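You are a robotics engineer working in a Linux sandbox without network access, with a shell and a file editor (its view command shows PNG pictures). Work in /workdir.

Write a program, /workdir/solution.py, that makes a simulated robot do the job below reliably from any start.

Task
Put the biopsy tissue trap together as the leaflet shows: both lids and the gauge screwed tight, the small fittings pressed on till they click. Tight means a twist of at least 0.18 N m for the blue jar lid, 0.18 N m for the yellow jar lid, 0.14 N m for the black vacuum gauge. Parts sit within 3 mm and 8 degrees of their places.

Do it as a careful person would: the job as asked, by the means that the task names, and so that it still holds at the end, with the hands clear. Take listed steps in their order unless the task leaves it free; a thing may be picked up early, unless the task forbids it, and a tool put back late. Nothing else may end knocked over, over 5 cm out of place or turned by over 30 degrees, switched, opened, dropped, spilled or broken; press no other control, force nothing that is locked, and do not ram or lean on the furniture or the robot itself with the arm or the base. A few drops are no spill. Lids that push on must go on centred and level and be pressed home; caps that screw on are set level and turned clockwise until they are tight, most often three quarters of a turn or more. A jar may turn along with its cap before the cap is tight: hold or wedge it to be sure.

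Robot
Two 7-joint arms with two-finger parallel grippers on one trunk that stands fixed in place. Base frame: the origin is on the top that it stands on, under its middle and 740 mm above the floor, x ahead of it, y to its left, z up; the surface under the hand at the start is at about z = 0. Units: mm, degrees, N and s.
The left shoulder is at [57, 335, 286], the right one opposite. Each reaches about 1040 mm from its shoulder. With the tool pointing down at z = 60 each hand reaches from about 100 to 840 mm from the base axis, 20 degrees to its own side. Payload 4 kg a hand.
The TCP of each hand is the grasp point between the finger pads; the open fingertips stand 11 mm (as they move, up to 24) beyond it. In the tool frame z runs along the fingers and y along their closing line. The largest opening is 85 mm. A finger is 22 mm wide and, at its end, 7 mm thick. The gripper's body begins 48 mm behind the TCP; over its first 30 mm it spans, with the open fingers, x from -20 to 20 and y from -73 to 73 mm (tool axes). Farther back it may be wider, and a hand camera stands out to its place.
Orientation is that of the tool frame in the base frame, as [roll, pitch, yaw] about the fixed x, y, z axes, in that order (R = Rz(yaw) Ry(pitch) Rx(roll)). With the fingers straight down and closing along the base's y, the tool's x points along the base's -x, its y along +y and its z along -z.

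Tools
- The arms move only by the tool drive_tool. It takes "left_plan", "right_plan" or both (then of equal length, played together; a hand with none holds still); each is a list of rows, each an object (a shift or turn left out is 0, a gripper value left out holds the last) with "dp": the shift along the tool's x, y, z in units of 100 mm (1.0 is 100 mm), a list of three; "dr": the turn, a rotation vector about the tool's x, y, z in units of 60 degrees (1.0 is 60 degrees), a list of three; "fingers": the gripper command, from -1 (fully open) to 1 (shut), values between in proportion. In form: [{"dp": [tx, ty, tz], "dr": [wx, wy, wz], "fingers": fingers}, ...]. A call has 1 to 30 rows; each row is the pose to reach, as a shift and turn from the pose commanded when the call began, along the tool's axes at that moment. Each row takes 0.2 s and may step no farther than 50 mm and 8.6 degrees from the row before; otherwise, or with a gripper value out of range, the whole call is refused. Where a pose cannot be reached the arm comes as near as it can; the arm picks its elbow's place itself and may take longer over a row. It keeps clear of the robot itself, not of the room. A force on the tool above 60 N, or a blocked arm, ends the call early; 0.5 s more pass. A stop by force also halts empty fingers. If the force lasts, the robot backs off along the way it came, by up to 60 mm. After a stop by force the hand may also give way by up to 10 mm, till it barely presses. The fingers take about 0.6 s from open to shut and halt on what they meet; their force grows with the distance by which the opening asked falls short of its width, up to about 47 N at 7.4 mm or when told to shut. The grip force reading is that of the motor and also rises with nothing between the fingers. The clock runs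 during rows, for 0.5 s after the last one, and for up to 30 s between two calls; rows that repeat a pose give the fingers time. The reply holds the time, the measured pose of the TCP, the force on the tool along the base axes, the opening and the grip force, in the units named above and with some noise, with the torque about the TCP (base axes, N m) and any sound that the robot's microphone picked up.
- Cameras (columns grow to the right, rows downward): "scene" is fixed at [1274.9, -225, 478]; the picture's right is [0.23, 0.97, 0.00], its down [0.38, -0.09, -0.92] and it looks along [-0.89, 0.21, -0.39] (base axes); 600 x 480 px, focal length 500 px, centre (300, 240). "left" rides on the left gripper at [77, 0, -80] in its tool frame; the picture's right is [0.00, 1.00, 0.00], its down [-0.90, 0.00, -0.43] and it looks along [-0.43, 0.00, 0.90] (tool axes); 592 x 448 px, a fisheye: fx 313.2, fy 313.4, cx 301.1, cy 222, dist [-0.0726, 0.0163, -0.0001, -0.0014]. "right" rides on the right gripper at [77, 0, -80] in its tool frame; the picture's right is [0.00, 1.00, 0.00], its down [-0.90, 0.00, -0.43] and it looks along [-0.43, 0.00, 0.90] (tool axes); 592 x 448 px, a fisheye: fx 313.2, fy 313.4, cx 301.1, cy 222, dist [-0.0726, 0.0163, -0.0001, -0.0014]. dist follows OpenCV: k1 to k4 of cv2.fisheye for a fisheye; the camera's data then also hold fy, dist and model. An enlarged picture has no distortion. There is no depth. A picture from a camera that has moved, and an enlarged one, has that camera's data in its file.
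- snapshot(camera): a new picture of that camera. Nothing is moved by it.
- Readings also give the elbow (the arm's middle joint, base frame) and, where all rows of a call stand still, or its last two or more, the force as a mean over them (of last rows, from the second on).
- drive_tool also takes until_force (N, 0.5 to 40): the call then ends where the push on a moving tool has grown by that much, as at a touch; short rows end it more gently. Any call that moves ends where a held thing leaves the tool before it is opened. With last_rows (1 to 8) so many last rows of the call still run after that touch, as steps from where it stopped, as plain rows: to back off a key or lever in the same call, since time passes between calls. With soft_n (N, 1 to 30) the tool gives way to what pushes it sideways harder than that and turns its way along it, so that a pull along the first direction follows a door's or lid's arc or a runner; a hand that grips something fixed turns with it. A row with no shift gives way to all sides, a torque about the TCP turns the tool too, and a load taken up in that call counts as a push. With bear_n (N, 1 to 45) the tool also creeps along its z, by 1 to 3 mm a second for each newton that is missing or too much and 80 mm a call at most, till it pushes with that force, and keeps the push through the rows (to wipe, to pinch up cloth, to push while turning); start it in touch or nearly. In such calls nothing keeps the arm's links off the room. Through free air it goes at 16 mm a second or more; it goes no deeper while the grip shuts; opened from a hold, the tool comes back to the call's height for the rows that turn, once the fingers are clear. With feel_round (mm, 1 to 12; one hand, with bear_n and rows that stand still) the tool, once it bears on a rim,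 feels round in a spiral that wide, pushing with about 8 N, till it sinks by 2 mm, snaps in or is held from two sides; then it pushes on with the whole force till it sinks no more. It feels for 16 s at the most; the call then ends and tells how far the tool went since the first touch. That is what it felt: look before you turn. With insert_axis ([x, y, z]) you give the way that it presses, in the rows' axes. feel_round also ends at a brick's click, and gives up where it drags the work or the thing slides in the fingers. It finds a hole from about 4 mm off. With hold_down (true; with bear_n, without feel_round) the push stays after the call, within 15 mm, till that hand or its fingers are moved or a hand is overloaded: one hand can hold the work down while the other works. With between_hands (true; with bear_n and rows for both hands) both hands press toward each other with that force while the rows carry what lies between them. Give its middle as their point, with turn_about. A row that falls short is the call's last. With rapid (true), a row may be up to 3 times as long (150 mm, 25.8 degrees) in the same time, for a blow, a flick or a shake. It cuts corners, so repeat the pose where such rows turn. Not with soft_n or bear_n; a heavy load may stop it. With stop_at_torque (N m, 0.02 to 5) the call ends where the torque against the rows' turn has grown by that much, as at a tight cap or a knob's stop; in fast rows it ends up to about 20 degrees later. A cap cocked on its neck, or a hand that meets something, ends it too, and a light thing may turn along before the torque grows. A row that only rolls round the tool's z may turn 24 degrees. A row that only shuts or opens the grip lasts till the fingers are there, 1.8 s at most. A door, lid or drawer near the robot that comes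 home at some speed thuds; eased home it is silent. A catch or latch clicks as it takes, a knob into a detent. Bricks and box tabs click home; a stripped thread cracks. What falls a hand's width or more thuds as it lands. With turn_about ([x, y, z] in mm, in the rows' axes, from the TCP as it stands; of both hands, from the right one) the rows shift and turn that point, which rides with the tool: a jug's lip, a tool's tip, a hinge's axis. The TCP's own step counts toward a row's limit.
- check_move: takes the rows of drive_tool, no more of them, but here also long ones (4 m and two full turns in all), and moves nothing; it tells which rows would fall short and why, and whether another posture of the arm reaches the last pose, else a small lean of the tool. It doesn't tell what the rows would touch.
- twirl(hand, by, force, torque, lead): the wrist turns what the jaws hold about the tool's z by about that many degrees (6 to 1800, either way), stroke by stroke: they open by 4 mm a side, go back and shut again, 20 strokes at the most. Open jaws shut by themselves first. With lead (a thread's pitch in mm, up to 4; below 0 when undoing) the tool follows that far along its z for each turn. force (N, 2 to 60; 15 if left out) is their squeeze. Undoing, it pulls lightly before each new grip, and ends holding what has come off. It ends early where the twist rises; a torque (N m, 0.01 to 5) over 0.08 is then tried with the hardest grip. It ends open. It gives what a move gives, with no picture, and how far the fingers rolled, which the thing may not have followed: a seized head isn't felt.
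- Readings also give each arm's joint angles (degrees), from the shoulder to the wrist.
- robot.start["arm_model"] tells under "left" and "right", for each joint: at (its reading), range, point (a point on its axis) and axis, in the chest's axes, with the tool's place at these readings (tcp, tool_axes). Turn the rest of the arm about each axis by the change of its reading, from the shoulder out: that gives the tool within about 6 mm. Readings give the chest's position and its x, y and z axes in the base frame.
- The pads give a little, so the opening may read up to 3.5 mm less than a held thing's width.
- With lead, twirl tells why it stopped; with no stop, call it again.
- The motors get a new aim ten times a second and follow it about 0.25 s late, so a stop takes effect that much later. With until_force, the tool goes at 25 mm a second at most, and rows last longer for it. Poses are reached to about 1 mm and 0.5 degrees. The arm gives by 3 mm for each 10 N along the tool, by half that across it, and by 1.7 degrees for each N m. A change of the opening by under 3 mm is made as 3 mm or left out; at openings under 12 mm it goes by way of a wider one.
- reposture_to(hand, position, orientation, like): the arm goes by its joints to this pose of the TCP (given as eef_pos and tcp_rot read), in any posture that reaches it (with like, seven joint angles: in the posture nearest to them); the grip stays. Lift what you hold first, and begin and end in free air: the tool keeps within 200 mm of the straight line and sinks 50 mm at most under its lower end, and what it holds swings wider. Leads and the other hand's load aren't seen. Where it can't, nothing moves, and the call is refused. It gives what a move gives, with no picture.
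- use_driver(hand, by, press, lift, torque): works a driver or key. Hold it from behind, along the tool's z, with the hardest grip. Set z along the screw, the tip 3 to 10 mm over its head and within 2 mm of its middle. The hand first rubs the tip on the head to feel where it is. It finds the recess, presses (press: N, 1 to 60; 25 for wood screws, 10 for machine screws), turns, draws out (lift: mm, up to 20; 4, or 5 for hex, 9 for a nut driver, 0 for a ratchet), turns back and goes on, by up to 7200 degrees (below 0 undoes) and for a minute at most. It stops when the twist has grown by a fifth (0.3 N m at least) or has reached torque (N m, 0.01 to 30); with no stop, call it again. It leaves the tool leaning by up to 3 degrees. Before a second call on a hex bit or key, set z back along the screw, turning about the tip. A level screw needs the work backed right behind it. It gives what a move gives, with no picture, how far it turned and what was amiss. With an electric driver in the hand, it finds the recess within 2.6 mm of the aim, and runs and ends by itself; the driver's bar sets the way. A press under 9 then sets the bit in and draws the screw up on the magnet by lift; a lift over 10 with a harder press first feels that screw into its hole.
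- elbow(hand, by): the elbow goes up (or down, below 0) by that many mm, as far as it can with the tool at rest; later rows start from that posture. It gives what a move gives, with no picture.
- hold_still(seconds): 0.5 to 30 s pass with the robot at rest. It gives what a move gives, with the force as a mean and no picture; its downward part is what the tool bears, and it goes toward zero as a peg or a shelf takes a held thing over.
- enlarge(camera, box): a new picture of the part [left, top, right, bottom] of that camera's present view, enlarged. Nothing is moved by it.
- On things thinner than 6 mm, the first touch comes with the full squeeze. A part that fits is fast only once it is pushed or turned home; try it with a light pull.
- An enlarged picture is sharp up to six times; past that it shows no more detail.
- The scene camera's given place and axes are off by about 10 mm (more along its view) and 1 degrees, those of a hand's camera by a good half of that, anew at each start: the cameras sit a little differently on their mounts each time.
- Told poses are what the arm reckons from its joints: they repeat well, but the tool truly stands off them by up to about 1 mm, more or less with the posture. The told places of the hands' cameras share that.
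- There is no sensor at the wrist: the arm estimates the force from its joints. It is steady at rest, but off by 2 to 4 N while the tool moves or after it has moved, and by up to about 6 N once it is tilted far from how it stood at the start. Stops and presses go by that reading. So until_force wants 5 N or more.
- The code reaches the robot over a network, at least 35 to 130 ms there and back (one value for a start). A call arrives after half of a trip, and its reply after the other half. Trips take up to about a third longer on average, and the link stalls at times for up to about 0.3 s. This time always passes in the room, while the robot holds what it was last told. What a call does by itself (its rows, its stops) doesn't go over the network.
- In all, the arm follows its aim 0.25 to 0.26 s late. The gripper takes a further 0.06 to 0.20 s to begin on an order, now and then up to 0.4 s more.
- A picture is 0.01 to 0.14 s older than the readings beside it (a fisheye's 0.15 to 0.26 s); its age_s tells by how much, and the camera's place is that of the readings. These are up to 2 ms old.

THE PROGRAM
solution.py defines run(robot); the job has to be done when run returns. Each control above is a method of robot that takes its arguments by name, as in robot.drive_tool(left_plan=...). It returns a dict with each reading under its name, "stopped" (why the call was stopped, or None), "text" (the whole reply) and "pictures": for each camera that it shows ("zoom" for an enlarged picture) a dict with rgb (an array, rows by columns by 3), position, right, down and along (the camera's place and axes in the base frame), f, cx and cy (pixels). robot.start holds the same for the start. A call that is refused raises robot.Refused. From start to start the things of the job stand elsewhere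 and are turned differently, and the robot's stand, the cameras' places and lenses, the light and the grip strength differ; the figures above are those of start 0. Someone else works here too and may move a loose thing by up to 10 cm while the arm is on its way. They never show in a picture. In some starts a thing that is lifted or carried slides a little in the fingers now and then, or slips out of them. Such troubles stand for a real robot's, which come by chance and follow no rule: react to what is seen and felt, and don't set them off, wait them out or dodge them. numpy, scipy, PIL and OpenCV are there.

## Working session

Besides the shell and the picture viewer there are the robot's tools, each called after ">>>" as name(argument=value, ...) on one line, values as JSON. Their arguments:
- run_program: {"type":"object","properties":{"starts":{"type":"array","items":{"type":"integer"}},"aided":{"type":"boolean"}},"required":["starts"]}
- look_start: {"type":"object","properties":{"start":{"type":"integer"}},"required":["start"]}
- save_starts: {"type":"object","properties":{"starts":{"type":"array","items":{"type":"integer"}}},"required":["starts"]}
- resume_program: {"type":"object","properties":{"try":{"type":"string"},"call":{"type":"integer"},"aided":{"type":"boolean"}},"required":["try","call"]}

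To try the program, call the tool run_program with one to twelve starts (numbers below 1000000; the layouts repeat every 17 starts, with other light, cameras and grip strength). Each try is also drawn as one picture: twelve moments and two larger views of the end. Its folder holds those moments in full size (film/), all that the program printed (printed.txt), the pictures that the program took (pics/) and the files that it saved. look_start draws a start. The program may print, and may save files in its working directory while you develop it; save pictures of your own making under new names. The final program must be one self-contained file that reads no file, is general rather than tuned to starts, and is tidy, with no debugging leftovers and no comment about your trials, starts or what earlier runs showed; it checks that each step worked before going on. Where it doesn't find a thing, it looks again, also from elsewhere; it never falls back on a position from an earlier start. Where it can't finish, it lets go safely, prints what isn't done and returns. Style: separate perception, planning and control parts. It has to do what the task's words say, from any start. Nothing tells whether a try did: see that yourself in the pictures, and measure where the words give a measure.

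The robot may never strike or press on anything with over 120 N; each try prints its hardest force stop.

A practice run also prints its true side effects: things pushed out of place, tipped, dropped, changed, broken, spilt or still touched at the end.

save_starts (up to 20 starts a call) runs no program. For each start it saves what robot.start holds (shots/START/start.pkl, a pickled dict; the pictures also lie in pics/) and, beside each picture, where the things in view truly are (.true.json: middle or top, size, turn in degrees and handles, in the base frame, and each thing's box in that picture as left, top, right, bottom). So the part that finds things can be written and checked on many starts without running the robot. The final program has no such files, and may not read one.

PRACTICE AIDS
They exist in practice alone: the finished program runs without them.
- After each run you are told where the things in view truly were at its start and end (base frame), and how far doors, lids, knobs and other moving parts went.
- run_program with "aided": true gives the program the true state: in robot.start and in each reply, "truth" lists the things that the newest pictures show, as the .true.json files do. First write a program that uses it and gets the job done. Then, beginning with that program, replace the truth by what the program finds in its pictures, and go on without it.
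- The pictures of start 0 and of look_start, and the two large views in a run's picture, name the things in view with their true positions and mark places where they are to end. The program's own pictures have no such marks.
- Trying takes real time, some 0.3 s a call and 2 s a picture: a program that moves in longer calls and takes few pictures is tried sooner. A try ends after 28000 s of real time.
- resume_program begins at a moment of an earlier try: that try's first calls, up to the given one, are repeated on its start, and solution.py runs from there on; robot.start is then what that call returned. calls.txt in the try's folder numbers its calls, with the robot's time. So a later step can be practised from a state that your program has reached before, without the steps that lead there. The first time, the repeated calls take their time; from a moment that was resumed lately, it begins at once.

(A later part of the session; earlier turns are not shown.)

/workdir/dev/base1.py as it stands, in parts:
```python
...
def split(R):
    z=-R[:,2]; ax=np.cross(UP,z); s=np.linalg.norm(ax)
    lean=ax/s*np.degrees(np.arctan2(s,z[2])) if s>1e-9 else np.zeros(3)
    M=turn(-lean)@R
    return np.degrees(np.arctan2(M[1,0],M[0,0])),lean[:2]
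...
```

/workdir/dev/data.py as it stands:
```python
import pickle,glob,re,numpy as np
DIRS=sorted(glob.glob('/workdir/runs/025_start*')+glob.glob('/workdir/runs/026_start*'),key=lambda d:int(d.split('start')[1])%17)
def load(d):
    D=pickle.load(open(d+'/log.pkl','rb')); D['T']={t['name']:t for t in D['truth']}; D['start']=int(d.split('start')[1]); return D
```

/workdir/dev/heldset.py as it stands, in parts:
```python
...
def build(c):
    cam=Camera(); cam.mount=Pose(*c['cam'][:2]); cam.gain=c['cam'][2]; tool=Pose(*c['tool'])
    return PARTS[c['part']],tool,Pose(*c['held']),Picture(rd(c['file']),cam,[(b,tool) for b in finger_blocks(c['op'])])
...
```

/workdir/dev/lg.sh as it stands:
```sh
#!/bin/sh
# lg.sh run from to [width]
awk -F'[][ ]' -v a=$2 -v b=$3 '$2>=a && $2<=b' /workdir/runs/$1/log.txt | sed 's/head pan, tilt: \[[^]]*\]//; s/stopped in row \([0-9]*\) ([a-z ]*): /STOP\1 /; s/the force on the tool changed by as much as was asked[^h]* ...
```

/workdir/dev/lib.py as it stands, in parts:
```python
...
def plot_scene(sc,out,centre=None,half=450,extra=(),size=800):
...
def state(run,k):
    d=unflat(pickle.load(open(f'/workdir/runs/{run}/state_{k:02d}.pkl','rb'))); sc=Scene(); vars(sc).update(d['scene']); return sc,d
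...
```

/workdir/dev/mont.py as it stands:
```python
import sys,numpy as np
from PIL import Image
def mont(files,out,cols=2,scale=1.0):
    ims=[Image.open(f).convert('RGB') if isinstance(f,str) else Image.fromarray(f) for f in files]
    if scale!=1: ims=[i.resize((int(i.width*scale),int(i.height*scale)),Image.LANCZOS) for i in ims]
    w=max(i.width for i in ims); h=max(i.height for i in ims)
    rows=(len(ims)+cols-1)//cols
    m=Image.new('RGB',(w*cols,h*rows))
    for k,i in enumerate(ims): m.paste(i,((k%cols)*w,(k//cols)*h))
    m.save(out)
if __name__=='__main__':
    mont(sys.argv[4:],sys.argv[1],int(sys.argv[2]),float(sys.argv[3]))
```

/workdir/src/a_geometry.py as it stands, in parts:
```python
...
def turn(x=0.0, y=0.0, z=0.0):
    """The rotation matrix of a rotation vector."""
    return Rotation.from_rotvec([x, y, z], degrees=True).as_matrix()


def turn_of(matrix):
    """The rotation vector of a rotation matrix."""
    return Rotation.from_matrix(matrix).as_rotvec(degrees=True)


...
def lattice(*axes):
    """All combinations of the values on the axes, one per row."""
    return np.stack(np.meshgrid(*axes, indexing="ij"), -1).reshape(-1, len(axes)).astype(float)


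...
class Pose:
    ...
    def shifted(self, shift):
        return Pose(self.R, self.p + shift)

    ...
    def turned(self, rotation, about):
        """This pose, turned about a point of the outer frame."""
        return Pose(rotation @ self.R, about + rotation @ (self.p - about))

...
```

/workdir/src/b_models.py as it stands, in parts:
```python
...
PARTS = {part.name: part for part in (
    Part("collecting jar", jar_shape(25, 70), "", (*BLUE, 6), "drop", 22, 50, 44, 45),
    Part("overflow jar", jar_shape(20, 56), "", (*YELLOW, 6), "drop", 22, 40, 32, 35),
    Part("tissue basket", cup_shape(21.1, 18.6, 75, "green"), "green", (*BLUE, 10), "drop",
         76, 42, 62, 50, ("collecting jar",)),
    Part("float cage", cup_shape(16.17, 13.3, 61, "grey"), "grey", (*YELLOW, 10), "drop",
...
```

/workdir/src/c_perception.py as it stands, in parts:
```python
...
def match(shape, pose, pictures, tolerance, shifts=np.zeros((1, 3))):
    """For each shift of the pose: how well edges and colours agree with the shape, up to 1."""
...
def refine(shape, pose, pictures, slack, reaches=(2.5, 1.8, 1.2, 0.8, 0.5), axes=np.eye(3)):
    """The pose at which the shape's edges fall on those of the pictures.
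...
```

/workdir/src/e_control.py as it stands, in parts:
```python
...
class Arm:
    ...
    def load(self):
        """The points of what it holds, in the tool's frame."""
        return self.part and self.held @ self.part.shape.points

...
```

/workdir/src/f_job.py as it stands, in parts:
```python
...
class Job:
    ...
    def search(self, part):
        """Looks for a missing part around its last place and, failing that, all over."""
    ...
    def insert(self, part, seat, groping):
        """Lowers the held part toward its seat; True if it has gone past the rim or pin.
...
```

View /tmp/a.png

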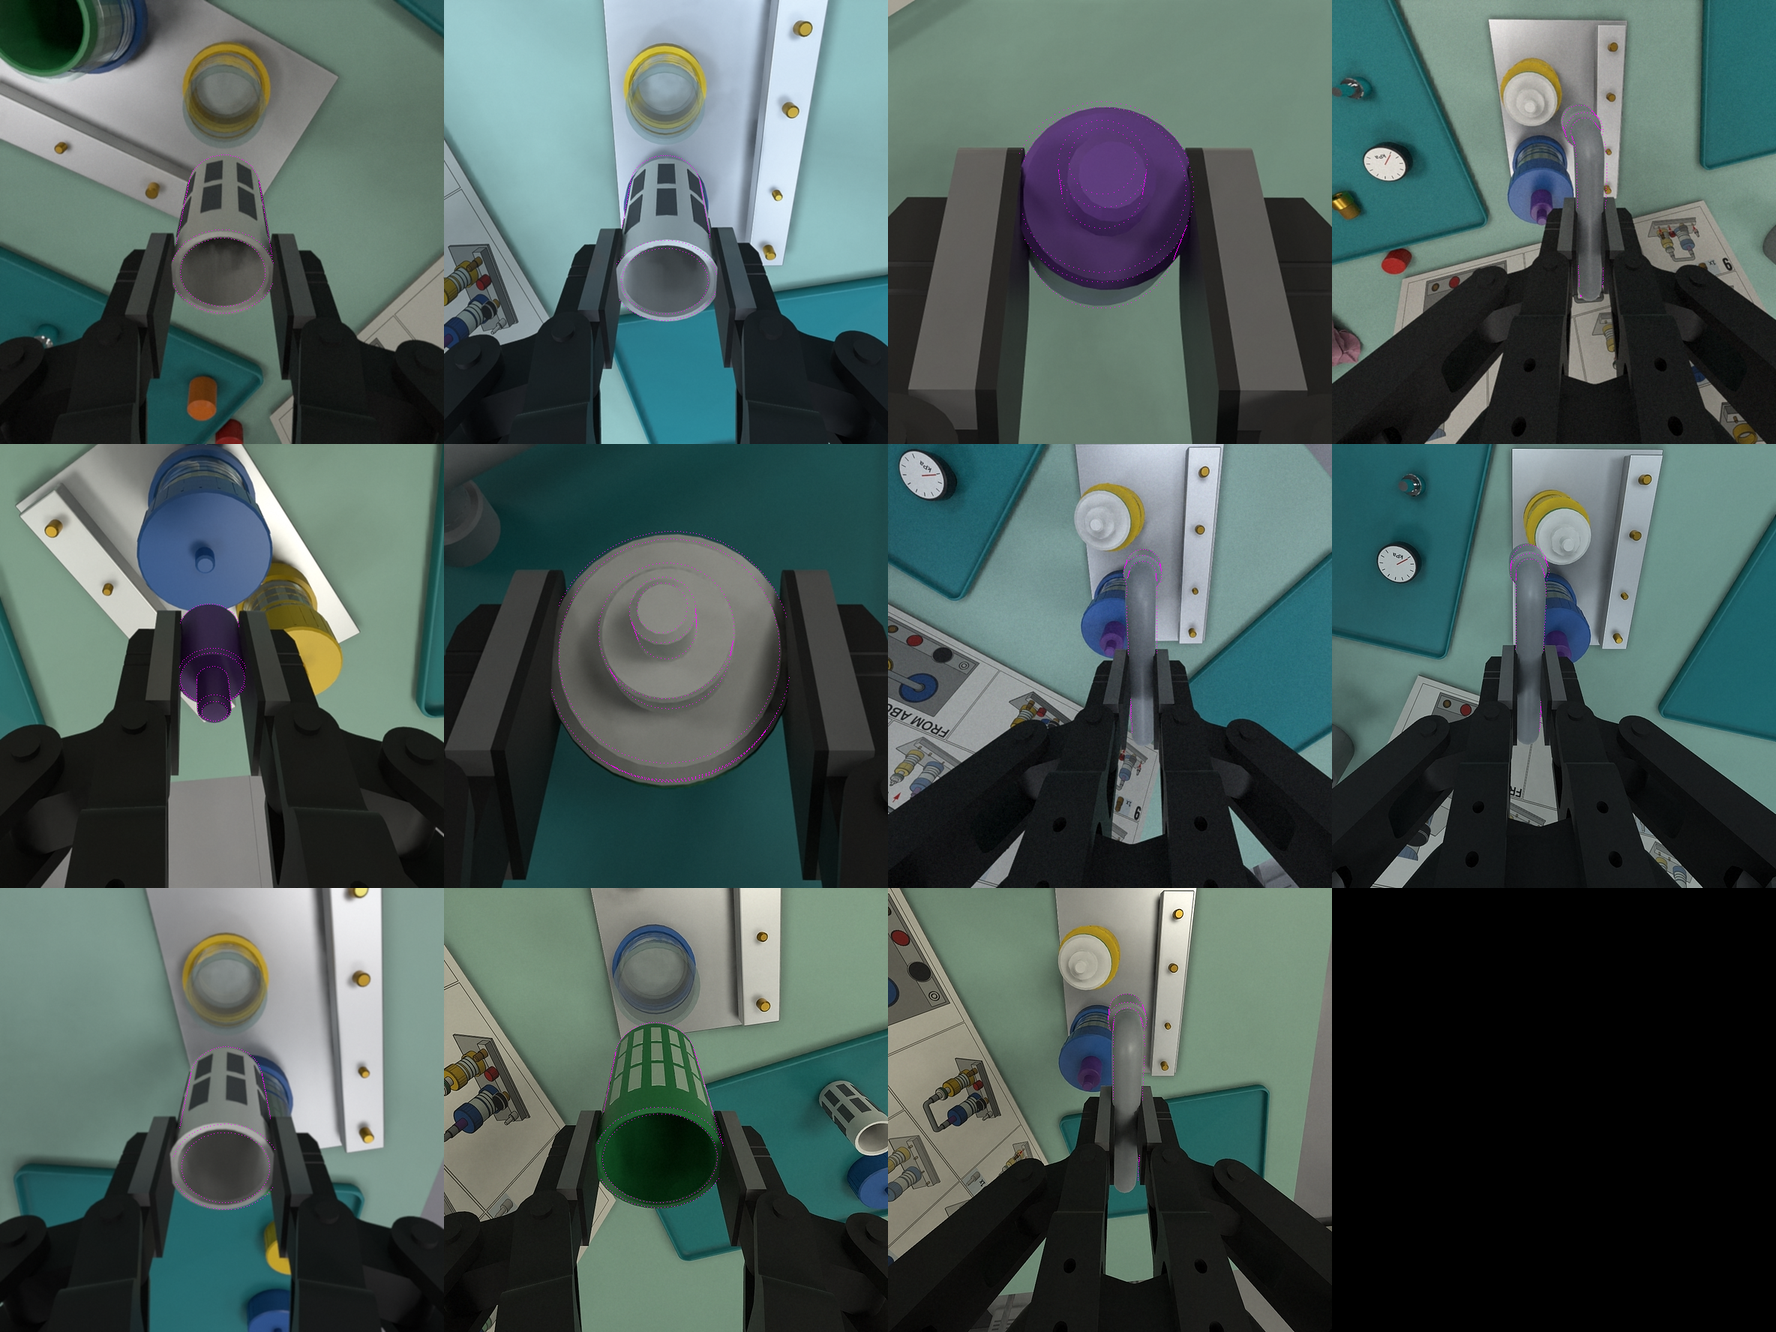

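```bash
cd /workdir && cat > /tmp/fh2.py <<'E'
import sys; sys.path.insert(0,'/workdir/dev')
from heldset import *
C=pickle.load(open('/workdir/dev/heldset.pkl','rb')); half=int(sys.argv[1]); out=[]
t0=time.time()
for c in C[half::2]:
    part,tool,held,pic=build(c); mid=np.array([0,0,part.shape.height/2]); before=tool@held
    tw=.01 if part.round else .5
    def fit(g,slack,kind):
        q=refine(part.shape,g,[pic],slack,axes=tool.R)
        return dict(kind=kind,score=match(part.shape,q,[pic],.4)[0],shift=tool.R.T@(q@part.core-before@part.core),swing=turn_of(tool.R.T@q.R@before.R.T@tool.R)[1],err=tool.R.T@(q@mid-c['true']),foot=tool.R.T@(q.p-(c['true']-mid)))
    F=[fit(before,[1.2,.4,.45,.3,1.,tw],'firm')]
    F+=[fit(before.shifted(w*tool.axis),[1.,.4,2,.3,1.,tw],'slide') for w in range(-12,13,3)]
    shifts=lattice(np.arange(-9,10,1.5),[0],np.arange(-12,13,1.5))@tool.R.T
    for sw in range(-24,25,6):
        p=before.turned(turn(*sw*tool.R[:,1]),tool@(0,0,12)); s=match(part.shape,p,[pic],1.,shifts)
        F.append(fit(p.shifted(shifts[s.argmax()]),[3,.4,3,.5,5,tw],'swing'))
    out.append((c,F))
pickle.dump(out,open(f'/tmp/fh2_{half}.pkl','wb')); print(time.time()-t0)
E
export OMP_NUM_THREADS=1 OPENBLAS_NUM_THREADS=1; python3 /tmp/fh2.py 0 & python3 /tmp/fh2.py 1; wait
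cat > /tmp/fh3.py <<'E'
import pickle,numpy as np
np.set_printoptions(precision=1,suppress=True,linewidth=200)
D=pickle.load(open('/tmp/fh2_0.pkl','rb'))+pickle.load(open('/tmp/fh2_1.pkl','rb'))
def ev(bonus,kx,kz,ks,base,show=False):
    E=[]
    for c,F in D:
        f=max(F,key=lambda f:f['score']+bonus*(f['kind']=='firm')-base*(f['kind']=='swing')-kx*abs(f['shift'][0])-kz*abs(f['shift'][2])-ks*abs(f['swing']))
        e=f['foot'] if c['tilt']<2 else f['err']; E.append(e)
        if show and (abs(e[0])>2 or abs(e[2])>2.6 or f['kind']=='swing'): print('  ',c['run'],c['call'],c['part'],f['kind'],f"{f['score']:.2f} firm {F[0]['score']:.2f}",f['shift'],f"sw {f['swing']:.1f}",'err',e,c['tilt'])
    E=np.array(E); print((bonus,kx,kz,ks,base),'rms x %.2f z %.2f'%(np.sqrt((E[:,0]**2).mean()),np.sqrt((E[:,2]**2).mean())),'x>2:',(abs(E[:,0])>2).sum(),'x>3:',(abs(E[:,0])>3).sum(),'z>3:',(abs(E[:,2])>3).sum(),'max',abs(E).max(0))
for b in (0,.03,.06,.1):
  for kx,kz,ks in ((.015,.008,.01),(.03,.008,.01),(.015,.004,.01),(.015,.015,.01),(.02,.01,.005),(.02,.01,.02)): ev(b,kx,kz,ks,0)
ev(.03,.02,.008,.01,0,True)
E
python3 /tmp/fh3.py
```

```text
91.55404877662659
92.2645366191864
(0, 0.015, 0.008, 0.01, 0) rms x 0.74 z 0.73 x>2: 0 x>3: 0 z>3: 1 max [2.  1.7 3.9]
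(0, 0.03, 0.008, 0.01, 0) rms x 0.72 z 0.72 x>2: 0 x>3: 0 z>3: 1 max [1.9 1.8 3.9]
(0, 0.015, 0.004, 0.01, 0) rms x 0.74 z 0.78 x>2: 0 x>3: 0 z>3: 1 max [2.  1.7 5.8]
(0, 0.015, 0.015, 0.01, 0) rms x 0.74 z 0.71 x>2: 1 x>3: 0 z>3: 1 max [2.2 1.8 3.9]
(0, 0.02, 0.01, 0.005, 0) rms x 0.74 z 0.73 x>2: 0 x>3: 0 z>3: 1 max [2.  1.7 3.9]
(0, 0.02, 0.01, 0.02, 0) rms x 0.72 z 0.72 x>2: 0 x>3: 0 z>3: 1 max [1.9 1.8 3.9]
(0.03, 0.015, 0.008, 0.01, 0) rms x 0.72 z 0.65 x>2: 0 x>3: 0 z>3: 1 max [1.9 1.7 3.9]
(0.03, 0.03, 0.008, 0.01, 0) rms x 0.71 z 0.65 x>2: 0 x>3: 0 z>3: 1 max [1.9 1.8 3.9]
(0.03, 0.015, 0.004, 0.01, 0) rms x 0.72 z 0.69 x>2: 0 x>3: 0 z>3: 1 max [1.9 1.7 5.8]
(0.03, 0.015, 0.015, 0.01, 0) rms x 0.73 z 0.66 x>2: 1 x>3: 0 z>3: 1 max [2.2 1.8 3.9]
(0.03, 0.02, 0.01, 0.005, 0) rms x 0.72 z 0.66 x>2: 0 x>3: 0 z>3: 1 max [1.9 1.7 3.9]
(0.03, 0.02, 0.01, 0.02, 0) rms x 0.72 z 0.66 x>2: 0 x>3: 0 z>3: 1 max [1.9 1.8 3.9]
(0.06, 0.015, 0.008, 0.01, 0) rms x 0.72 z 0.67 x>2: 1 x>3: 0 z>3: 1 max [2.2 1.7 3.9]
(0.06, 0.03, 0.008, 0.01, 0) rms x 0.71 z 0.68 x>2: 0 x>3: 0 z>3: 1 max [1.9 1.9 3.9]
(0.06, 0.015, 0.004, 0.01, 0) rms x 0.72 z 0.70 x>2: 1 x>3: 0 z>3: 1 max [2.2 1.7 5.8]
(0.06, 0.015, 0.015, 0.01, 0) rms x 0.72 z 0.67 x>2: 1 x>3: 0 z>3: 0 max [2.2 1.9 2.8]
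(0.06, 0.02, 0.01, 0.005, 0) rms x 0.73 z 0.70 x>2: 1 x>3: 0 z>3: 1 max [2.2 1.9 3.9]
(0.06, 0.02, 0.01, 0.02, 0) rms x 0.72 z 0.69 x>2: 1 x>3: 0 z>3: 1 max [2.2 1.9 3.9]
(0.1, 0.015, 0.008, 0.01, 0) rms x 0.72 z 0.68 x>2: 1 x>3: 0 z>3: 0 max [2.2 1.9 2.8]
(0.1, 0.03, 0.008, 0.01, 0) rms x 0.71 z 0.68 x>2: 1 x>3: 0 z>3: 0 max [2.2 1.9 2.8]
(0.1, 0.015, 0.004, 0.01, 0) rms x 0.72 z 0.73 x>2: 1 x>3: 0 z>3: 1 max [2.2 1.9 5.8]
(0.1, 0.015, 0.015, 0.01, 0) rms x 0.71 z 0.68 x>2: 1 x>3: 0 z>3: 0 max [2.2 1.9 2.8]
(0.1, 0.02, 0.01, 0.005, 0) rms x 0.71 z 0.68 x>2: 1 x>3: 0 z>3: 0 max [2.2 1.9 2.8]
(0.1, 0.02, 0.01, 0.02, 0) rms x 0.71 z 0.68 x>2: 1 x>3: 0 z>3: 0 max [2.2 1.9 2.8]
   028_start20 237 float cage swing 0.66 firm 0.60 [-0.7 -0.2  1.3] sw -1.4 err [-0.6  0.3 -1.3] 1.0
   028_start20 281 float cage swing 0.70 firm 0.61 [-1.  -0.4  1. ] sw -1.2 err [-1.1  0.1 -1.3] 1.0
   028_start26 126 tissue basket swing 0.83 firm 0.76 [-1.7 -0.4  1.8] sw -0.2 err [-1.1 -0.3  1. ] 0.0
   028_start26 177 float cage swing 0.71 firm 0.62 [-0.9 -0.4  2.1] sw -0.0 err [-0.5  0.  -0.5] 1.0
   029_start0 82 collecting jar swing 0.60 firm 0.34 [0.9 0.  6. ] sw 0.0 err [-0.4  0.2 -0.5] 1.0
   029_start2 81 collecting jar swing 0.61 firm 0.31 [2.1 0.3 4.5] sw -0.3 err [ 0.2  0.3 -1. ] 0.0
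   029_start2 123 tissue basket swing 0.86 firm 0.80 [ 0.4 -0.1  0.4] sw -1.0 err [-0.3 -0.2  0.1] 1.0
   029_start20 435 link pipe swing 0.65 firm 0.61 [-0.2 -0.1 -0.1] sw -0.3 err [-0.2  0.3 -0.4] 1.0
   037_start62 601 link pipe swing 0.78 firm 0.65 [ 1.7 -0.3  0.6] sw -5.9 err [-1.8 -0.2 -0.1] 1.0
   037_start63 642 link pipe slide 0.77 firm 0.68 [-0.   0.3  4. ] sw -0.1 err [-0.3  1.2  3.9] 2.0
   037_start68 532 check valve swing 0.75 firm 0.65 [-1.1 -0.5  2.7] sw 1.7 err [-0.  -1.7 -0.4] 1.0
   028_start2 117 overflow jar swing 0.56 firm 0.51 [ 1.1 -0.4 -0.3] sw 0.2 err [ 1.   0.9 -0.2] 0.0
   028_start2 136 overflow jar swing 0.54 firm 0.46 [ 0.3 -0.5  0.7] sw -0.8 err [-0.4  0.3  0.6] 0.0
   028_start20 303 float cage swing 0.74 firm 0.40 [-0.2 -0.3  0.5] sw -3.5 err [ 0.4  0.4 -2.2] 2.0
   029_start28 391 check valve swing 0.73 firm 0.69 [-0.1 -0.1 -0.1] sw 0.4 err [ 0.7 -0.4 -0.1] 0.0
   034_start45 454 check valve swing 0.66 firm 0.56 [ 0.5 -0.3  0.6] sw 7.1 err [-0.6  0.5  0.7] 3.0
   035_start51 171 float cage swing 0.71 firm 0.62 [-1.3  0.   0.8] sw -0.9 err [-1.6 -0.2  0.3] 1.0
   037_start64 207 float cage swing 0.63 firm 0.59 [-0.1  0.2 -1.4] sw -0.2 err [ 1.1  0.8 -0.5] 1.0
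   037_start66 155 tissue basket swing 0.83 firm 0.76 [-0.6 -0.3 -2.3] sw -1.2 err [0.  0.6 0.1] 1.0
(0.03, 0.02, 0.008, 0.01, 0) rms x 0.72 z 0.66 x>2: 0 x>3: 0 z>3: 1 max [1.9 1.7 3.9]
```

```bash
cd /workdir && python3 - <<'E'
import sys,re; sys.path.insert(0,'/workdir/dev')
from lib import *
from collections import defaultdict
S=defaultdict(list)
for f in sorted(glob.glob('runs/03[4-7]*/log.txt')):
    for l in open(f):
        m=re.search(r'\[(\d+) \d+\] insert (.*) (True|False) foot-seat \[(.*?)\]',l)
        if m:
            p=PARTS[m[2]]; d=np.array(m[4].split(),float); S[m[2]].append((round(d[2]-(p.lowest-p.seat[2]),1),m[3],f[5:16],m[1]))
for n,v in S.items():
    p=PARTS[n]; t=np.array([x[0] for x in v if x[1]=='True']); print(n,'entry-lowest',p.entry-p.lowest,'n',len(t),np.percentile(t,[0,50,90,100]),[x for x in v if x[1]=='False' or x[0]>3.5])
D=pickle.load(open('/tmp/fh2_0.pkl','rb'))+pickle.load(open('/tmp/fh2_1.pkl','rb'))
print(sorted((round(max(f['score'] for f in F),2),c['part']) for c,F in D)[:12])
E
dev/lg.sh 037_start61 480 650 200 | grep -v "centre\|check_stand" | cut -c1-200
```

```text
collecting jar entry-lowest 16 n 21 [-0.9  0.   0.4  3.1] []
overflow jar entry-lowest 16 n 21 [-0.8  0.4  0.7  0.8] []
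tissue basket entry-lowest 60.5 n 21 [-1.9 -1.1 -0.4  0.5] []
float cage entry-lowest 46.5 n 21 [-1.9 -1.1  0.2 41.4] [(np.float64(41.4), 'True', '037_start67', '190')]
float entry-lowest 15.5 n 20 [-1.7  -1.2  -0.59 -0.5 ] []
blue lid entry-lowest 2.0 n 20 [0.2  0.95 1.6  2.2 ] []
yellow lid entry-lowest 2.0 n 19 [0.1  0.8  2.34 3.1 ] []
check valve entry-lowest 8.0 n 19 [-0.3   0.7   1.32  1.5 ] []
air filter entry-lowest 8.0 n 17 [0.7  1.3  1.74 2.4 ] [(np.float64(16.0), 'False', '034_start37', '503')]
link pipe entry-lowest 11 n 16 [-1.4   0.85  2.25  5.2 ] [(np.float64(5.2), 'True', '037_start68', '642')]
vacuum gauge entry-lowest 6.0 n 14 [-0.2   0.5   0.97  1.3 ] []
hose barb entry-lowest 8.0 n 14 [-1.7   0.15  0.64  0.7 ] []
regulator knob entry-lowest 8.0 n 14 [-0.6   0.2   0.84  1.3 ] [(np.float64(16.4), 'False', '034_start37', '809'), (np.float64(16.1), 'False', '034_start45', '739')]
silencer entry-lowest 8.0 n 14 [-0.3  0.4  0.9  1. ] []
[(np.float64(0.36), 'hose barb'), (np.float64(0.42), 'hose barb'), (np.float64(0.44), 'hose barb'), (np.float64(0.44), 'hose barb'), (np.float64(0.44), 'hose barb'), (np.float64(0.46), 'collecting jar'), (np.float64(0.46), 'hose barb'), (np.float64(0.46), 'link pipe'), (np.float64(0.47), 'hose barb'), (np.float64(0.47), 'hose barb'), (np.float64(0.47), 'hose barb'), (np.float64(0.47), 'hose barb')]
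[480 905]     l 2  [ 511.4 -172.6   35.3] F [ 0.5 -0.9  1.1] Mz 0.06 op 17.6 J [ 23  46 -22  71 -58] E 452
[481 906]     l 3  [ 511.4 -172.3   47.9] F [ 0.5 -1.4  2. ] Mz 0.04 op 17.6 J [ 23  46 -22  72 -59] E 458
[482 907]     l 3  [ 511.6 -172.5   60.2] F [-0.2 -1.9  1. ] Mz 0.03 op 17.6 J [ 23  45 -21  73 -59] E 462
[483 910]     l 11  [ 477.9 -116.7  163.3] F [ 1.4 -0.1  0.5] Mz 0.0 op 17.6 J [ 14  60 -11  73 -15] E 566
[484 913]     l 9  [442.2 -62.2 269.7] F [ 0.2 -1.2  1.4] Mz 0.0 op 17.6 J [ 3 66 -2 80 26] E 633
[485 915]     l 9  [403.9  -9.6 322.7] F [ 1.  -4.1  0.6] Mz 0.12 op 17.6 J [-8 73  3 83 68] E 669
[486 917]     l 8  [393.7   3.6 171.8] F [ 0.3 -0.5  1.6] Mz 0.0 op 17.6 J [-9 94  5 57 78] E 652
[488 917] held check valve 0.82 foot [-0.   0.3 31.2] moved [-0.3  0.2 -0.1] rot [0.1 0.1 0. ] err [-0.5 -0.3  0.1] tilt 0.1/0
[488 917] seat check valve [ 0.1 -0.5  0. ]
[489 921]     l 10  [394.7   3.4 143.9] F [ 1.  -0.8  3.1] Mz 0.13 op 17.6 J [-8 96  5 52 77] E 643
[490 922]     l 2  [394.8   2.9 132.6] F [-0.2 -1.2  4.2] Mz 0.02 op 17.6 J [-8 97  5 51 77] E 641
[491 923]     l 2  [394.5   3.3 135.7] F [-1.2 -1.6  1. ] Mz 0.05 op 17.6 J [-8 97  5 51 77] E 642
[492 924]     l 2  [394.5   3.5 132.4] F [ 0.3 -2.7  2.9] Mz 0.01 op 17.6 J [-8 97  5 51 77] E 640
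[493 925]     l 5 {'until_force': 7} [395.    3.  122.5] F [-1.4 -2.1  8.6] Mz 0.09 op 17.6 J [-8 98  6 49 77] E 637
[493 925] insert check valve True foot-seat [ 0.4 -0.4  1.7] F [-1.4 -2.1  8.6]
[494 927]     l 2  [394.9   3.1 122.6] F [ 0.2 -2.8  3.7] Mz 0.1 op 38.3 J [-8 98  6 49 77] E 637
[495 928]     l 3  [394.5   3.2 159.9] F [ 0.4 -2.7 -0.6] Mz 0.12 op 38.3 J [-9 95  5 55 78] E 649
[496 932]     l 16  [429.7  51.4 212.2] F [0.3 0.  1.4] Mz 0.09 op 38.3 J [-8 91  4 63 86] E 664
[498 932] mounted check valve 0.62 [-0.2  0.1  2.5] err [-0.1 -0.8  0.7] tilt 0.2/0
[499 936]     l 15  [393.5   3.2 171.8] F [ 1.6 -1.2  2.7] Mz 0.13 op 0.0 J [-9 94  6 57 77] E 652
[500 938]     l 2  [393.8   3.3 152.9] F [ 0.2 -0.7  1.1] Mz 0.02 op 0.0 J [-9 95  6 54 77] E 646
[501 939]     l 6 {'until_force': 6} [394.2   2.7 148.1] F [-0.1  0.4  2.5] Mz -0.02 op 0.0 J [-9 96  6 53 77] E 645 STOP6 felt he commanded pose now li
[502 941]     l 4 {'bear_n': 12} [394.4   2.8 147.7] F [-0.6  1.  12.5] Mz -0.01 op 0.0 J [-9 96  6 53 76] E 645
[503 942]     l 4 {'bear_n': 23} [394.7   2.7 146.5] F [-1.7  1.9 22.7] Mz 0.02 op 0.0 J [-10  96   6  52  76] E 646 heard: snap
[504 943]     l 3  [392.8   5.  179.2] F [ 0.4 -1.1 -0.3] Mz -0.01 op 0.0 J [-10  94   6  58  77] E 654
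[504 943] ===== air filter real 1638
[505 947]     l 12  [430.6 130.2 241.8] F [-1.6 -2.6  2.1] Mz -0.02 op 0.0 J [-3 98  2 62 61] E 687
[506 949]     l 7  [422.8 270.5 309.9] F [-0.2 -2.8  1.8] Mz 0.02 op 0.0 J [  8 102   1  68  39] E 705
[507 951]     l 7  [369.5 384.7 378. ] F [ 1.2 -1.4  2.2] Mz -0.01 op 0.0 J [ 16 101   0  77  17] E 703
[508 952]     l 4  [358.4 399.4 377.9] F [ 2.  -0.1  0. ] Mz -0.02 op 0.0 J [ 20 102   1  77  11] E 701
[509 955]     r 10  [ 382.6 -240.1  313.9] F [-0.6 -0.4 -2.2] Mz 0.07 op 55.6 J [  7 107   3  67  12] E 706
[510 957]     r 9  [304.1 -55.3 229.3] F [-0.8 -0.1 -0.8] Mz 0.12 op 56.0 J [-10 109   6  57  11] E 698
[511 960]     r 8  [148.6  56.2 204.9] F [-0.5  0.3 -0.7] Mz 0.06 op 56.0 J [-20 104   9  58  10] E 683
[512 961]     r 6  [ 94.2  73.1 127.1] F [-1.  -0.7 -0.4] Mz 0.1 op 56.0 J [-22 109  14  45   7] E 657
[513 961] check_part air filter True 0.65 moved [ 3.6 -2.5  0.1] err [ 0.7 -0.   0. ] tilt 90.0/90
[514 961] take air filter right yaw 71 lean 0 op 56 then 90
[515 967]     r 14  [ 80.  123.3 233.3] F [ 0.9 -0.5  1.9] Mz 0.2 op 56.0 J [-18  90   8  66 -23] E 669
[516 969]     r 6  [ 79.6 123.7  72.9] F [ 2.3 -0.2 -0.5] Mz 0.11 op 56.0 J [-14 103  13  41 -28] E 619
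[517 969] check_part air filter True 0.56 moved [-0.2 -0.6  0.1] err [ 0.5 -0.6  0.1] tilt 90.0/90
[518 970]     r 2  [ 79.7 123.6  73.2] F [ 2.2  0.  -0.6] Mz 0.11 op 56.0 J [-14 103  13  41 -28] E 619
[519 972]     r 8 {'until_force': 10} [ 79.3 122.8  33.7] F [ 0.4  0.3 -1.4] Mz 0.11 op 55.6 J [-13 104  15  35 -29] E 599
[520 973]     r 2  [ 79.3 122.8  33.8] F [ 0.1  0.7 -1.3] Mz 0.12 op 55.6 J [-13 104  15  35 -30] E 599
[521 975]     r 2  [ 79.3 122.8  33.8] F [-0.1  0.8 -1.3] Mz 0.13 op 36.0 J [-13 104  15  35 -30] E 599
[522 976]     r 3  [ 79.3 122.9  46.9] F [-0.3 -0.4  0. ] Mz -0.04 op 36.0 J [-13 104  14  37 -29] E 605
[523 977]     r 3  [ 79.2 123.   58.8] F [ 0.   0.3 -0.2] Mz 0.05 op 36.0 J [-14 104  14  39 -29] E 612
[524 983]     r 23  [269.7  -7.5  63.6] F [-0.2 -0.1 -0.3] Mz 0.16 op 36.0 J [ -9 117   9  31   6] E 640
[525 983] held air filter 0.54 foot [-19.3  -0.1  15.1] moved [ 0.4 -0.2 -0.6] rot [-0.  -0.4  0. ] err [-0.2 -0.5  0.3] tilt 90.5/90
[526 984]     r 4  [270.7  -8.1  37.5] F [-2.5  1.2  0.4] Mz 0.23 op 36.0 J [ -8 118  10  26   5] E 627
[527 986]     r 4 {'until_force': 6} [271.   -7.5  33.9] F [-0.8 -1.   4. ] Mz 0.17 op 36.0 J [ -8 118  10  26   5] E 624
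[528 988]     r 2  [271.   -7.7  33.9] F [-0.4 -0.5 -0.5] Mz 0.17 op 52.0 J [ -8 118  10  26   5] E 624
[529 989]     r 4  [271.6  -7.8  71.9] F [ 0.9  0.4 -0.4] Mz 0.04 op 52.0 J [ -9 117   9  32   6] E 646
[530 992]     r 11  [253.6 -58.4 126.5] F [2.1 0.8 0.5] Mz 0.28 op 56.0 J [-12 122   6  38  10] E 682
[531 992] check_part air filter True 0.60 moved [ 3.8 -0.9  0. ] err [-0.  -0.9  0. ] tilt 90.0/90
[532 992] take air filter right yaw 71 lean 41 op 56 then 0
[533 998]     r 16  [281.4  11.  304.1] F [ 0.1 -0.1  0.6] Mz 0.09 op 56.0 J [  6  58   4 117  13] E 599 right hand out of reach, approached as far as the arm can: row 14 (row 14: joint 6 at its end (
[533 998] TROUBLE the right hand fell short of its goal
[534 1000]     r 9  [ 373.8 -132.4  332.9] F [ 0.4 -0.9  0.3] Mz 0.07 op 56.0 J [14 80 10 97  7] E 677
[535 1003]     r 9  [ 383.7 -334.9  370.1] F [ 0.8 -0.6 -2.2] Mz 0.08 op 56.0 J [26 99  9 79  4] E 706
[536 1005]     r 6  [ 358.5 -399.4  378.4] F [ 1.1  1.1 -0.7] Mz 0.2 op 56.0 J [ 36 103   6  77   5] E 697
[537 1008]     l 12  [395.5 219.4 286.5] F [2.1 0.5 2.6] Mz -0.06 op 56.0 J [  5 107  -6  64 -42] E 704
[538 1011]     l 10  [319.3  24.4 182.8] F [ 1.7 -0.9  1.1] Mz -0.11 op 56.0 J [ -2 113 -14  45 -92] E 687
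[539 1012]     l 6  [267.9 -30.2 138.4] F [ 0.8 -1.9  2.9] Mz 0.02 op 56.0 J [  -4  116  -20   35 -106] E 674
[540 1012] check_part air filter True 0.65 moved [-0.3  0.1  0. ] err [-0.4 -0.8  0. ] tilt 90.0/90
[541 1012] take air filter left yaw 71 lean 41 op 56 then 0
[542 1017]     l 11  [283.   17.1  74.7] F [ 2.1 -1.   3.6] Mz -0.19 op 56.0 J [-44 131 -56  12 -39] E 571
[543 1019]     elbow left [ 14.8  38.6 -10.5 131.8 -80.1  34.8 -16.8] [313.9, 269.2, 615.0] 
[544 1019] check_part air filter False 0.42 moved [0. 0. 0.] err [-0.4 -0.8  0. ] tilt 90.0/90
[544 1019] TROUBLE the air filter is not in its place
[545 1022]     l 7  [287.7  30.6 197.4] F [-1.3 -2.5  2.8] Mz 0.1 op 56.0 J [ -5 126 -56  50 -49] E 685
[546 1025]     l 13  [285.9   1.1 246.8] F [1.2 1.1 1.4] Mz 0.04 op 85.1 J [ -9 111 -22  52 -60] E 699
[547 1028]     l 13  [281.1 -29.2 278.7] F [-1.1 -1.6  1.4] Mz 0.23 op 85.1 J [-15  91   5  72 -53] E 685
[551 1032]     l 13  [270.9 -33.8 279.3] F [ 1.1 -1.1  1.8] Mz 0.03 op 85.1 J [-26  91   9  72  -3] E 685
[552 1034]     l 11  [263.9 -38.3 279. ] F [ 1.1 -0.7  4.6] Mz 0.14 op 85.1 J [-36  90  13  73  36] E 681
[555 1034] read_part air filter [267.9 -27.   18. ] [271.7 133.2  31.9] err [-12.7 155.1   1.3] tilt 122.5/90
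[556 1050]     l 9  [365.1  95.7 312.3] F [-0.3 -1.3  3.4] Mz 0.17 op 85.1 J [-25  95   7  73  31] E 700
[557 1052]     l 8  [396.5 268.9 351.1] F [ 1.1 -0.9  0.9] Mz 0.11 op 85.1 J [-10  99   1  74  23] E 707
[558 1054]     l 9  [357.7 399.8 378.1] F [ 1.5 -4.2  0.5] Mz 0.1 op 85.1 J [  4 102  -2  77  16] E 702
[559 1057]     r 10  [ 415.5 -268.2  312.8] F [ 1.1 -0.3 -0.8] Mz 0.2 op 56.0 J [ 30 104   0  68  26] E 705
[560 1059]     r 8  [ 409.7 -105.5  235.3] F [ 0.9 -0.8 -1.1] Mz 0.05 op 56.0 J [ 20 102  -4  59  41] E 688
[561 1062]     r 9  [326.1  58.2 313.8] F [ 2.2  0.4 -1. ] Mz 0.06 op 56.0 J [ 8 78 -3 80 52] E 676
[562 1064]     r 9  [287.3  99.2 129.2] F [ 0.2 -1.   0.2] Mz 0.1 op 56.0 J [ 4 94 -3 52 56] E 633
[563 1064] check_part air filter True 0.31 moved [-16.6   8.4   0. ] err [ -1.2 143.1   1.3] tilt 122.5/90
[564 1064] take air filter right yaw -7 lean 25 op 56 then 61
[565 1075]     r 17  [288.1 114.  293.5] F [ 1.4 -0.1 -0.6] Mz 0.15 op 56.0 J [ 12  70 -14  86  16] E 650
[566 1079]     r 13  [288.1 131.8 229.3] F [0.7 3.  2.5] Mz 0.19 op 56.0 J [ 21  70 -30  87 -29] E 611
[567 1081]     r 10  [288.1 137.4  78.3] F [1.1 1.3 1.8] Mz 0.14 op 56.0 J [ 23  77 -39  74 -36] E 542
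[568 1081] check_part air filter False 0.03 moved [0. 0. 0.] err [ -1.2 143.1   1.3] tilt 122.5/90
[568 1081] TROUBLE the air filter is not in its place
[569 1083]     r 7  [296.9 135.9 199.8] F [-0.8  0.7  0.6] Mz -0.05 op 56.0 J [ 23  69 -35  88 -43] E 588
[570 1087]     r 13  [278.4 143.  238.5] F [1.5 0.3 2.9] Mz -0.07 op 85.1 J [ 16  70 -23  83  -6] E 622
[571 1090]     r 13  [256.2 150.3 275.4] F [ 1.8  0.5 -0.4] Mz 0.0 op 85.1 J [ 6 71 -7 80 36] E 646
[572 1092]     r 7  [249.4 153.1 278.8] F [ 1.3 -1.9 -0.8] Mz 0.08 op 85.1 J [ 2 72 -1 78 50] E 650
[576 1095]     r 13  [258.9 148.7 279.2] F [ 0.3 -0.7 -2.1] Mz 0.04 op 85.1 J [15 72 -8 79  1] E 650
[577 1098]     r 11  [266.6 145.5 278.8] F [ 0.6 -1.4 -1.1] Mz 0.1 op 85.1 J [ 26  72 -13  80 -39] E 645
[580 1098] read_part air filter [255.1 141.6  31.9] [267.9 -28.1  18. ] err [-0.5 -1.9 -0. ] tilt 90.0/90
[581 1107]     r 17  [ 429.4 -158.7  335.4] F [ 0.1 -0.4 -0.3] Mz 0.05 op 85.1 J [ 38  92  -5  75 -11] E 699
[582 1110]     r 14  [ 358.8 -399.6  378.2] F [ 0.7  0.  -1.2] Mz 0.24 op 85.1 J [ 45 103  11  78   0] E 693
[583 1114]     l 12  [395.9 219.2 285.9] F [-1.3  0.9  4.2] Mz 0.21 op 56.0 J [-13 106  -4  64 -44] E 705
[584 1116]     l 9  [332.8  44.9 194.3] F [ 1.9 -2.   3.6] Mz 0.01 op 56.0 J [-17 112  -7  46 -93] E 689
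[585 1118]     l 7  [267.2 -31.5 138. ] F [-0.7 -1.7  2.3] Mz 0.05 op 56.0 J [ -16  116  -11   33 -115] E 671
[586 1118] check_part air filter True 0.65 moved [-0.3  1.3  0. ] err [-0.7 -0.6  0. ] tilt 90.0/90
[587 1118] take air filter left yaw 71 lean 41 op 56 then 0
[588 1123]     l 11  [282.5  17.4  74.9] F [ 1.  -2.   3.8] Mz -0.07 op 56.0 J [-50 131 -33   8 -62] E 551
[589 1126]     elbow left [ 20.5  38.   -2.6 132.2 -82.   39.7 -15.2] [303.9, 244.1, 618.0] 
[590 1126] check_part air filter False 0.35 moved [0. 0. 0.] err [-0.7 -0.6  0. ] tilt 90.0/90
[590 1126] TROUBLE the air filter is not in its place
[591 1128]     l 7  [287.7  30.7 198. ] F [-0.4 -0.9  1.4] Mz 0.11 op 56.0 J [  2 127 -57  52 -48] E 687
[592 1132]     l 13  [285.5   0.6 247.3] F [-0.3  1.1  3. ] Mz 0.05 op 85.1 J [ -3 110 -24  54 -58] E 699
[593 1135]     l 13  [280.2 -28.9 278.8] F [0.6 0.7 1.4] Mz 0.08 op 85.1 J [ -9  91   3  72 -52] E 688
[597 1138]     l 13  [270.9 -33.5 278.8] F [ 0.7 -0.5  2.1] Mz -0.07 op 85.1 J [-20  91   7  72  -1] E 686
[598 1141]     l 11  [263.4 -38.9 279.3] F [1.9 0.5 2.2] Mz 0.1 op 85.1 J [-27  91   9  72  40] E 684
[601 1141] read_part air filter [267.6 -26.8  18. ] [268.  -26.7  18. ] err [-0.4 -0.5 -0. ] tilt 90.0/90
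[602 1153]     l 13  [264.1 -35.9 247.3] F [ 2.2 -0.1  3.4] Mz 0.14 op 56.0 J [-18  98   2  62  -6] E 688
[603 1156]     l 11  [265.1 -33.4 205. ] F [ 2.3 -1.3 -0.6] Mz 0.05 op 56.0 J [ -8 106  -6  51 -49] E 686
[604 1159]     l 11  [266.6 -31.4 178.8] F [ 0.  -0.8  3.6] Mz 0.09 op 56.0 J [  2 112 -17  44 -90] E 685
[605 1161]     l 7  [267.3 -29.6 138.2] F [0.3 0.9 1.9] Mz 0.06 op 56.0 J [   4  117  -25   36 -101] E 675
[606 1161] check_part air filter True 0.66 moved [-0.2 -0.3  0. ] err [-0.5 -0.9  0. ] tilt 90.0/90
[607 1161] take air filter left yaw 71 lean 41 op 56 then 0
[608 1166]     l 11  [282.7  17.6  74.3] F [-0.9 -0.6  2.9] Mz 0.14 op 56.0 J [-32 131 -71  21 -25] E 594
[609 1166] check_part air filter False 0.32 moved [0. 0. 0.] err [-0.5 -0.9  0. ] tilt 90.0/90
[609 1166] TROUBLE the air filter is not in its place
[610 1168]     l 7  [287.4  31.4 197.9] F [ 0.4 -0.6  1. ] Mz -0.05 op 56.0 J [-23 126 -50  45 -55] E 683
[611 1171]     l 13  [285.5   1.  247.2] F [ 0.  -1.3  1.4] Mz -0.01 op 85.1 J [-25 110 -18  52 -64] E 698
[612 1175]     l 13  [280.3 -29.4 279. ] F [-0.1 -1.8  2.3] Mz 0.03 op 85.1 J [-29  91  10  72 -58] E 683
[616 1178]     l 13  [271.2 -34.9 279.2] F [0.5 0.6 2.2] Mz -0.02 op 85.1 J [-43  90  16  73 -10] E 677
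[617 1181]     l 11  [263.7 -38.9 278.8] F [ 0.5 -1.1  1.8] Mz 0.13 op 85.1 J [-53  90  21  75  28] E 667
[620 1181] read_part air filter [267.8 -27.1  18. ] [272.  133.1  31.9] err [-12.7 154.9   1.3] tilt 122.5/90
[621 1196]     l 9  [364.5  95.5 312.6] F [ 0.3 -0.7  1.5] Mz 0.03 op 85.1 J [-44  94  12  74  25] E 696
[622 1198]     l 8  [397.6 269.4 351.7] F [ 1.6 -0.7  1. ] Mz 0.05 op 85.1 J [-28  99   2  74  23] E 706
[623 1200]     l 9  [358.2 399.5 378.1] F [ 0.3 -2.   2.4] Mz 0.11 op 85.1 J [-15 101  -6  77  20] E 702
[624 1204]     r 10  [ 416.2 -268.1  312.2] F [ 0.7  1.1 -0.7] Mz 0.09 op 56.3 J [ 45 104  -1  67  27] E 706
[625 1206]     r 8  [ 410.8 -106.   235.5] F [-1.5 -1.5  0.6] Mz 0.14 op 56.0 J [ 33 102  -9  60  47] E 686
[626 1208]     r 9  [327.   57.7 312.5] F [-0.2 -0.9 -2.8] Mz 0.06 op 56.0 J [24 78 -9 81 58] E 673
[627 1210]     r 9  [289.   99.9 128.5] F [ 1.2 -1.9  1. ] Mz 0.01 op 56.3 J [ 17  94 -12  53  65] E 629
[628 1210] check_part air filter False 0.12 moved [0. 0. 0.] err [-12.7 154.9   1.3] tilt 122.5/90
[628 1210] TROUBLE the air filter is not in its place
[629 1214]     r 4  [289.4  99.4 200.5] F [-0.8 -0.6  0.1] Mz 0.02 op 56.3 J [ 19  88 -11  64  64] E 650
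[630 1217]     r 13  [267.2 143.9 278.6] F [-1.3 -2.2  0.2] Mz 0.05 op 85.1 J [18 72 -9 79 56] E 649
[634 1220]     r 13  [276.1 140.8 279.3] F [0.2 0.5 1.9] Mz 0.08 op 85.1 J [ 31  72 -16  80   7] E 642
[635 1223]     r 11  [283.7 135.9 278.7] F [ 0.5 -1.3 -1.8] Mz -0.06 op 85.1 J [ 42  73 -22  82 -32] E 635
[638 1223] read_part air filter [272.  133.1  31.9] [273.1 -29.3  18. ] err [ 1.9 -2.3 -0. ] tilt 90.0/90
[639 1232]     r 9  [282.8  24.8 319.5] F [ 0.1 -1.5  0.2] Mz 0.17 op 56.0 J [ 37  87 -10  79   2] E 688
[640 1235]     r 9  [265.7 -63.1 127.2] F [ 0.9 -1.4  1. ] Mz 0.12 op 56.0 J [ 30 122 -16  40  43] E 676
[641 1235] check_part air filter True 0.62 moved [-4.9  2.2  0. ] err [-0.1 -0.9  0. ] tilt 90.0/90
[642 1235] take air filter right yaw 71 lean 41 op 56 then 0
[643 1241]     r 19  [281.8   4.1 331.2] F [ 0.4 -1.  -1.7] Mz -0.2 op 56.0 J [ 21  59  -1 117  22] E 615 right hand out of reach, approached as far as the arm can: row 16 (row 16: joint 6 at its end 
[643 1241] TROUBLE the right hand fell short of its goal
[644 1243]     r 10  [ 380.1 -162.6  351.6] F [ 1.   0.  -1.2] Mz 0.0 op 56.0 J [31 83  6 94 12] E 688
[645 1246]     r 8  [ 382.1 -335.6  372. ] F [ 0.8 -1.3 -2. ] Mz -0.01 op 56.0 J [43 99 11 80  2] E 704
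[646 1247]     r 6  [ 357.4 -399.4  377.4] F [ 0.8  0.3 -0.9] Mz 0.16 op 56.0 J [ 47 103  12  78  -2] E 692
[646 1247] END undone ['air filter', 'link pipe', 'vacuum gauge', 'hose barb', 'regulator knob', 'silencer'] real 1985
```

```bash
cd /workdir && python3 dev/mont.py /tmp/a.png 3 0.8 runs/037_start61/o0540_look* runs/037_start61/o0544_look* runs/037_start61/o0563_look* && python3 - <<'E'
import sys; sys.path.insert(0,'/workdir/dev')
from lib import *
sc,d=state('037_start61',8)
for n,p in sc.loose.items(): print(n,p.p,p.tilt)
plot_scene(sc,'/tmp/b.png',size=600)
E
python3 dev/mont.py /tmp/c.png 1 1 /tmp/b.png
```

```text
silencer [284.25 218.15  12.94] 90.00096891064747
regulator knob [344.16 283.56   4.  ] 0.0014221742040819694
vacuum gauge [268.17 141.36   4.01] 0.0003292324321401717
link pipe [304.82 339.62   3.82] 1.0195924643693297
air filter [ 69.52 107.26  17.96] 89.99987882967915
hose barb [319.09 190.52   4.  ] 0.0003995450864151321
```

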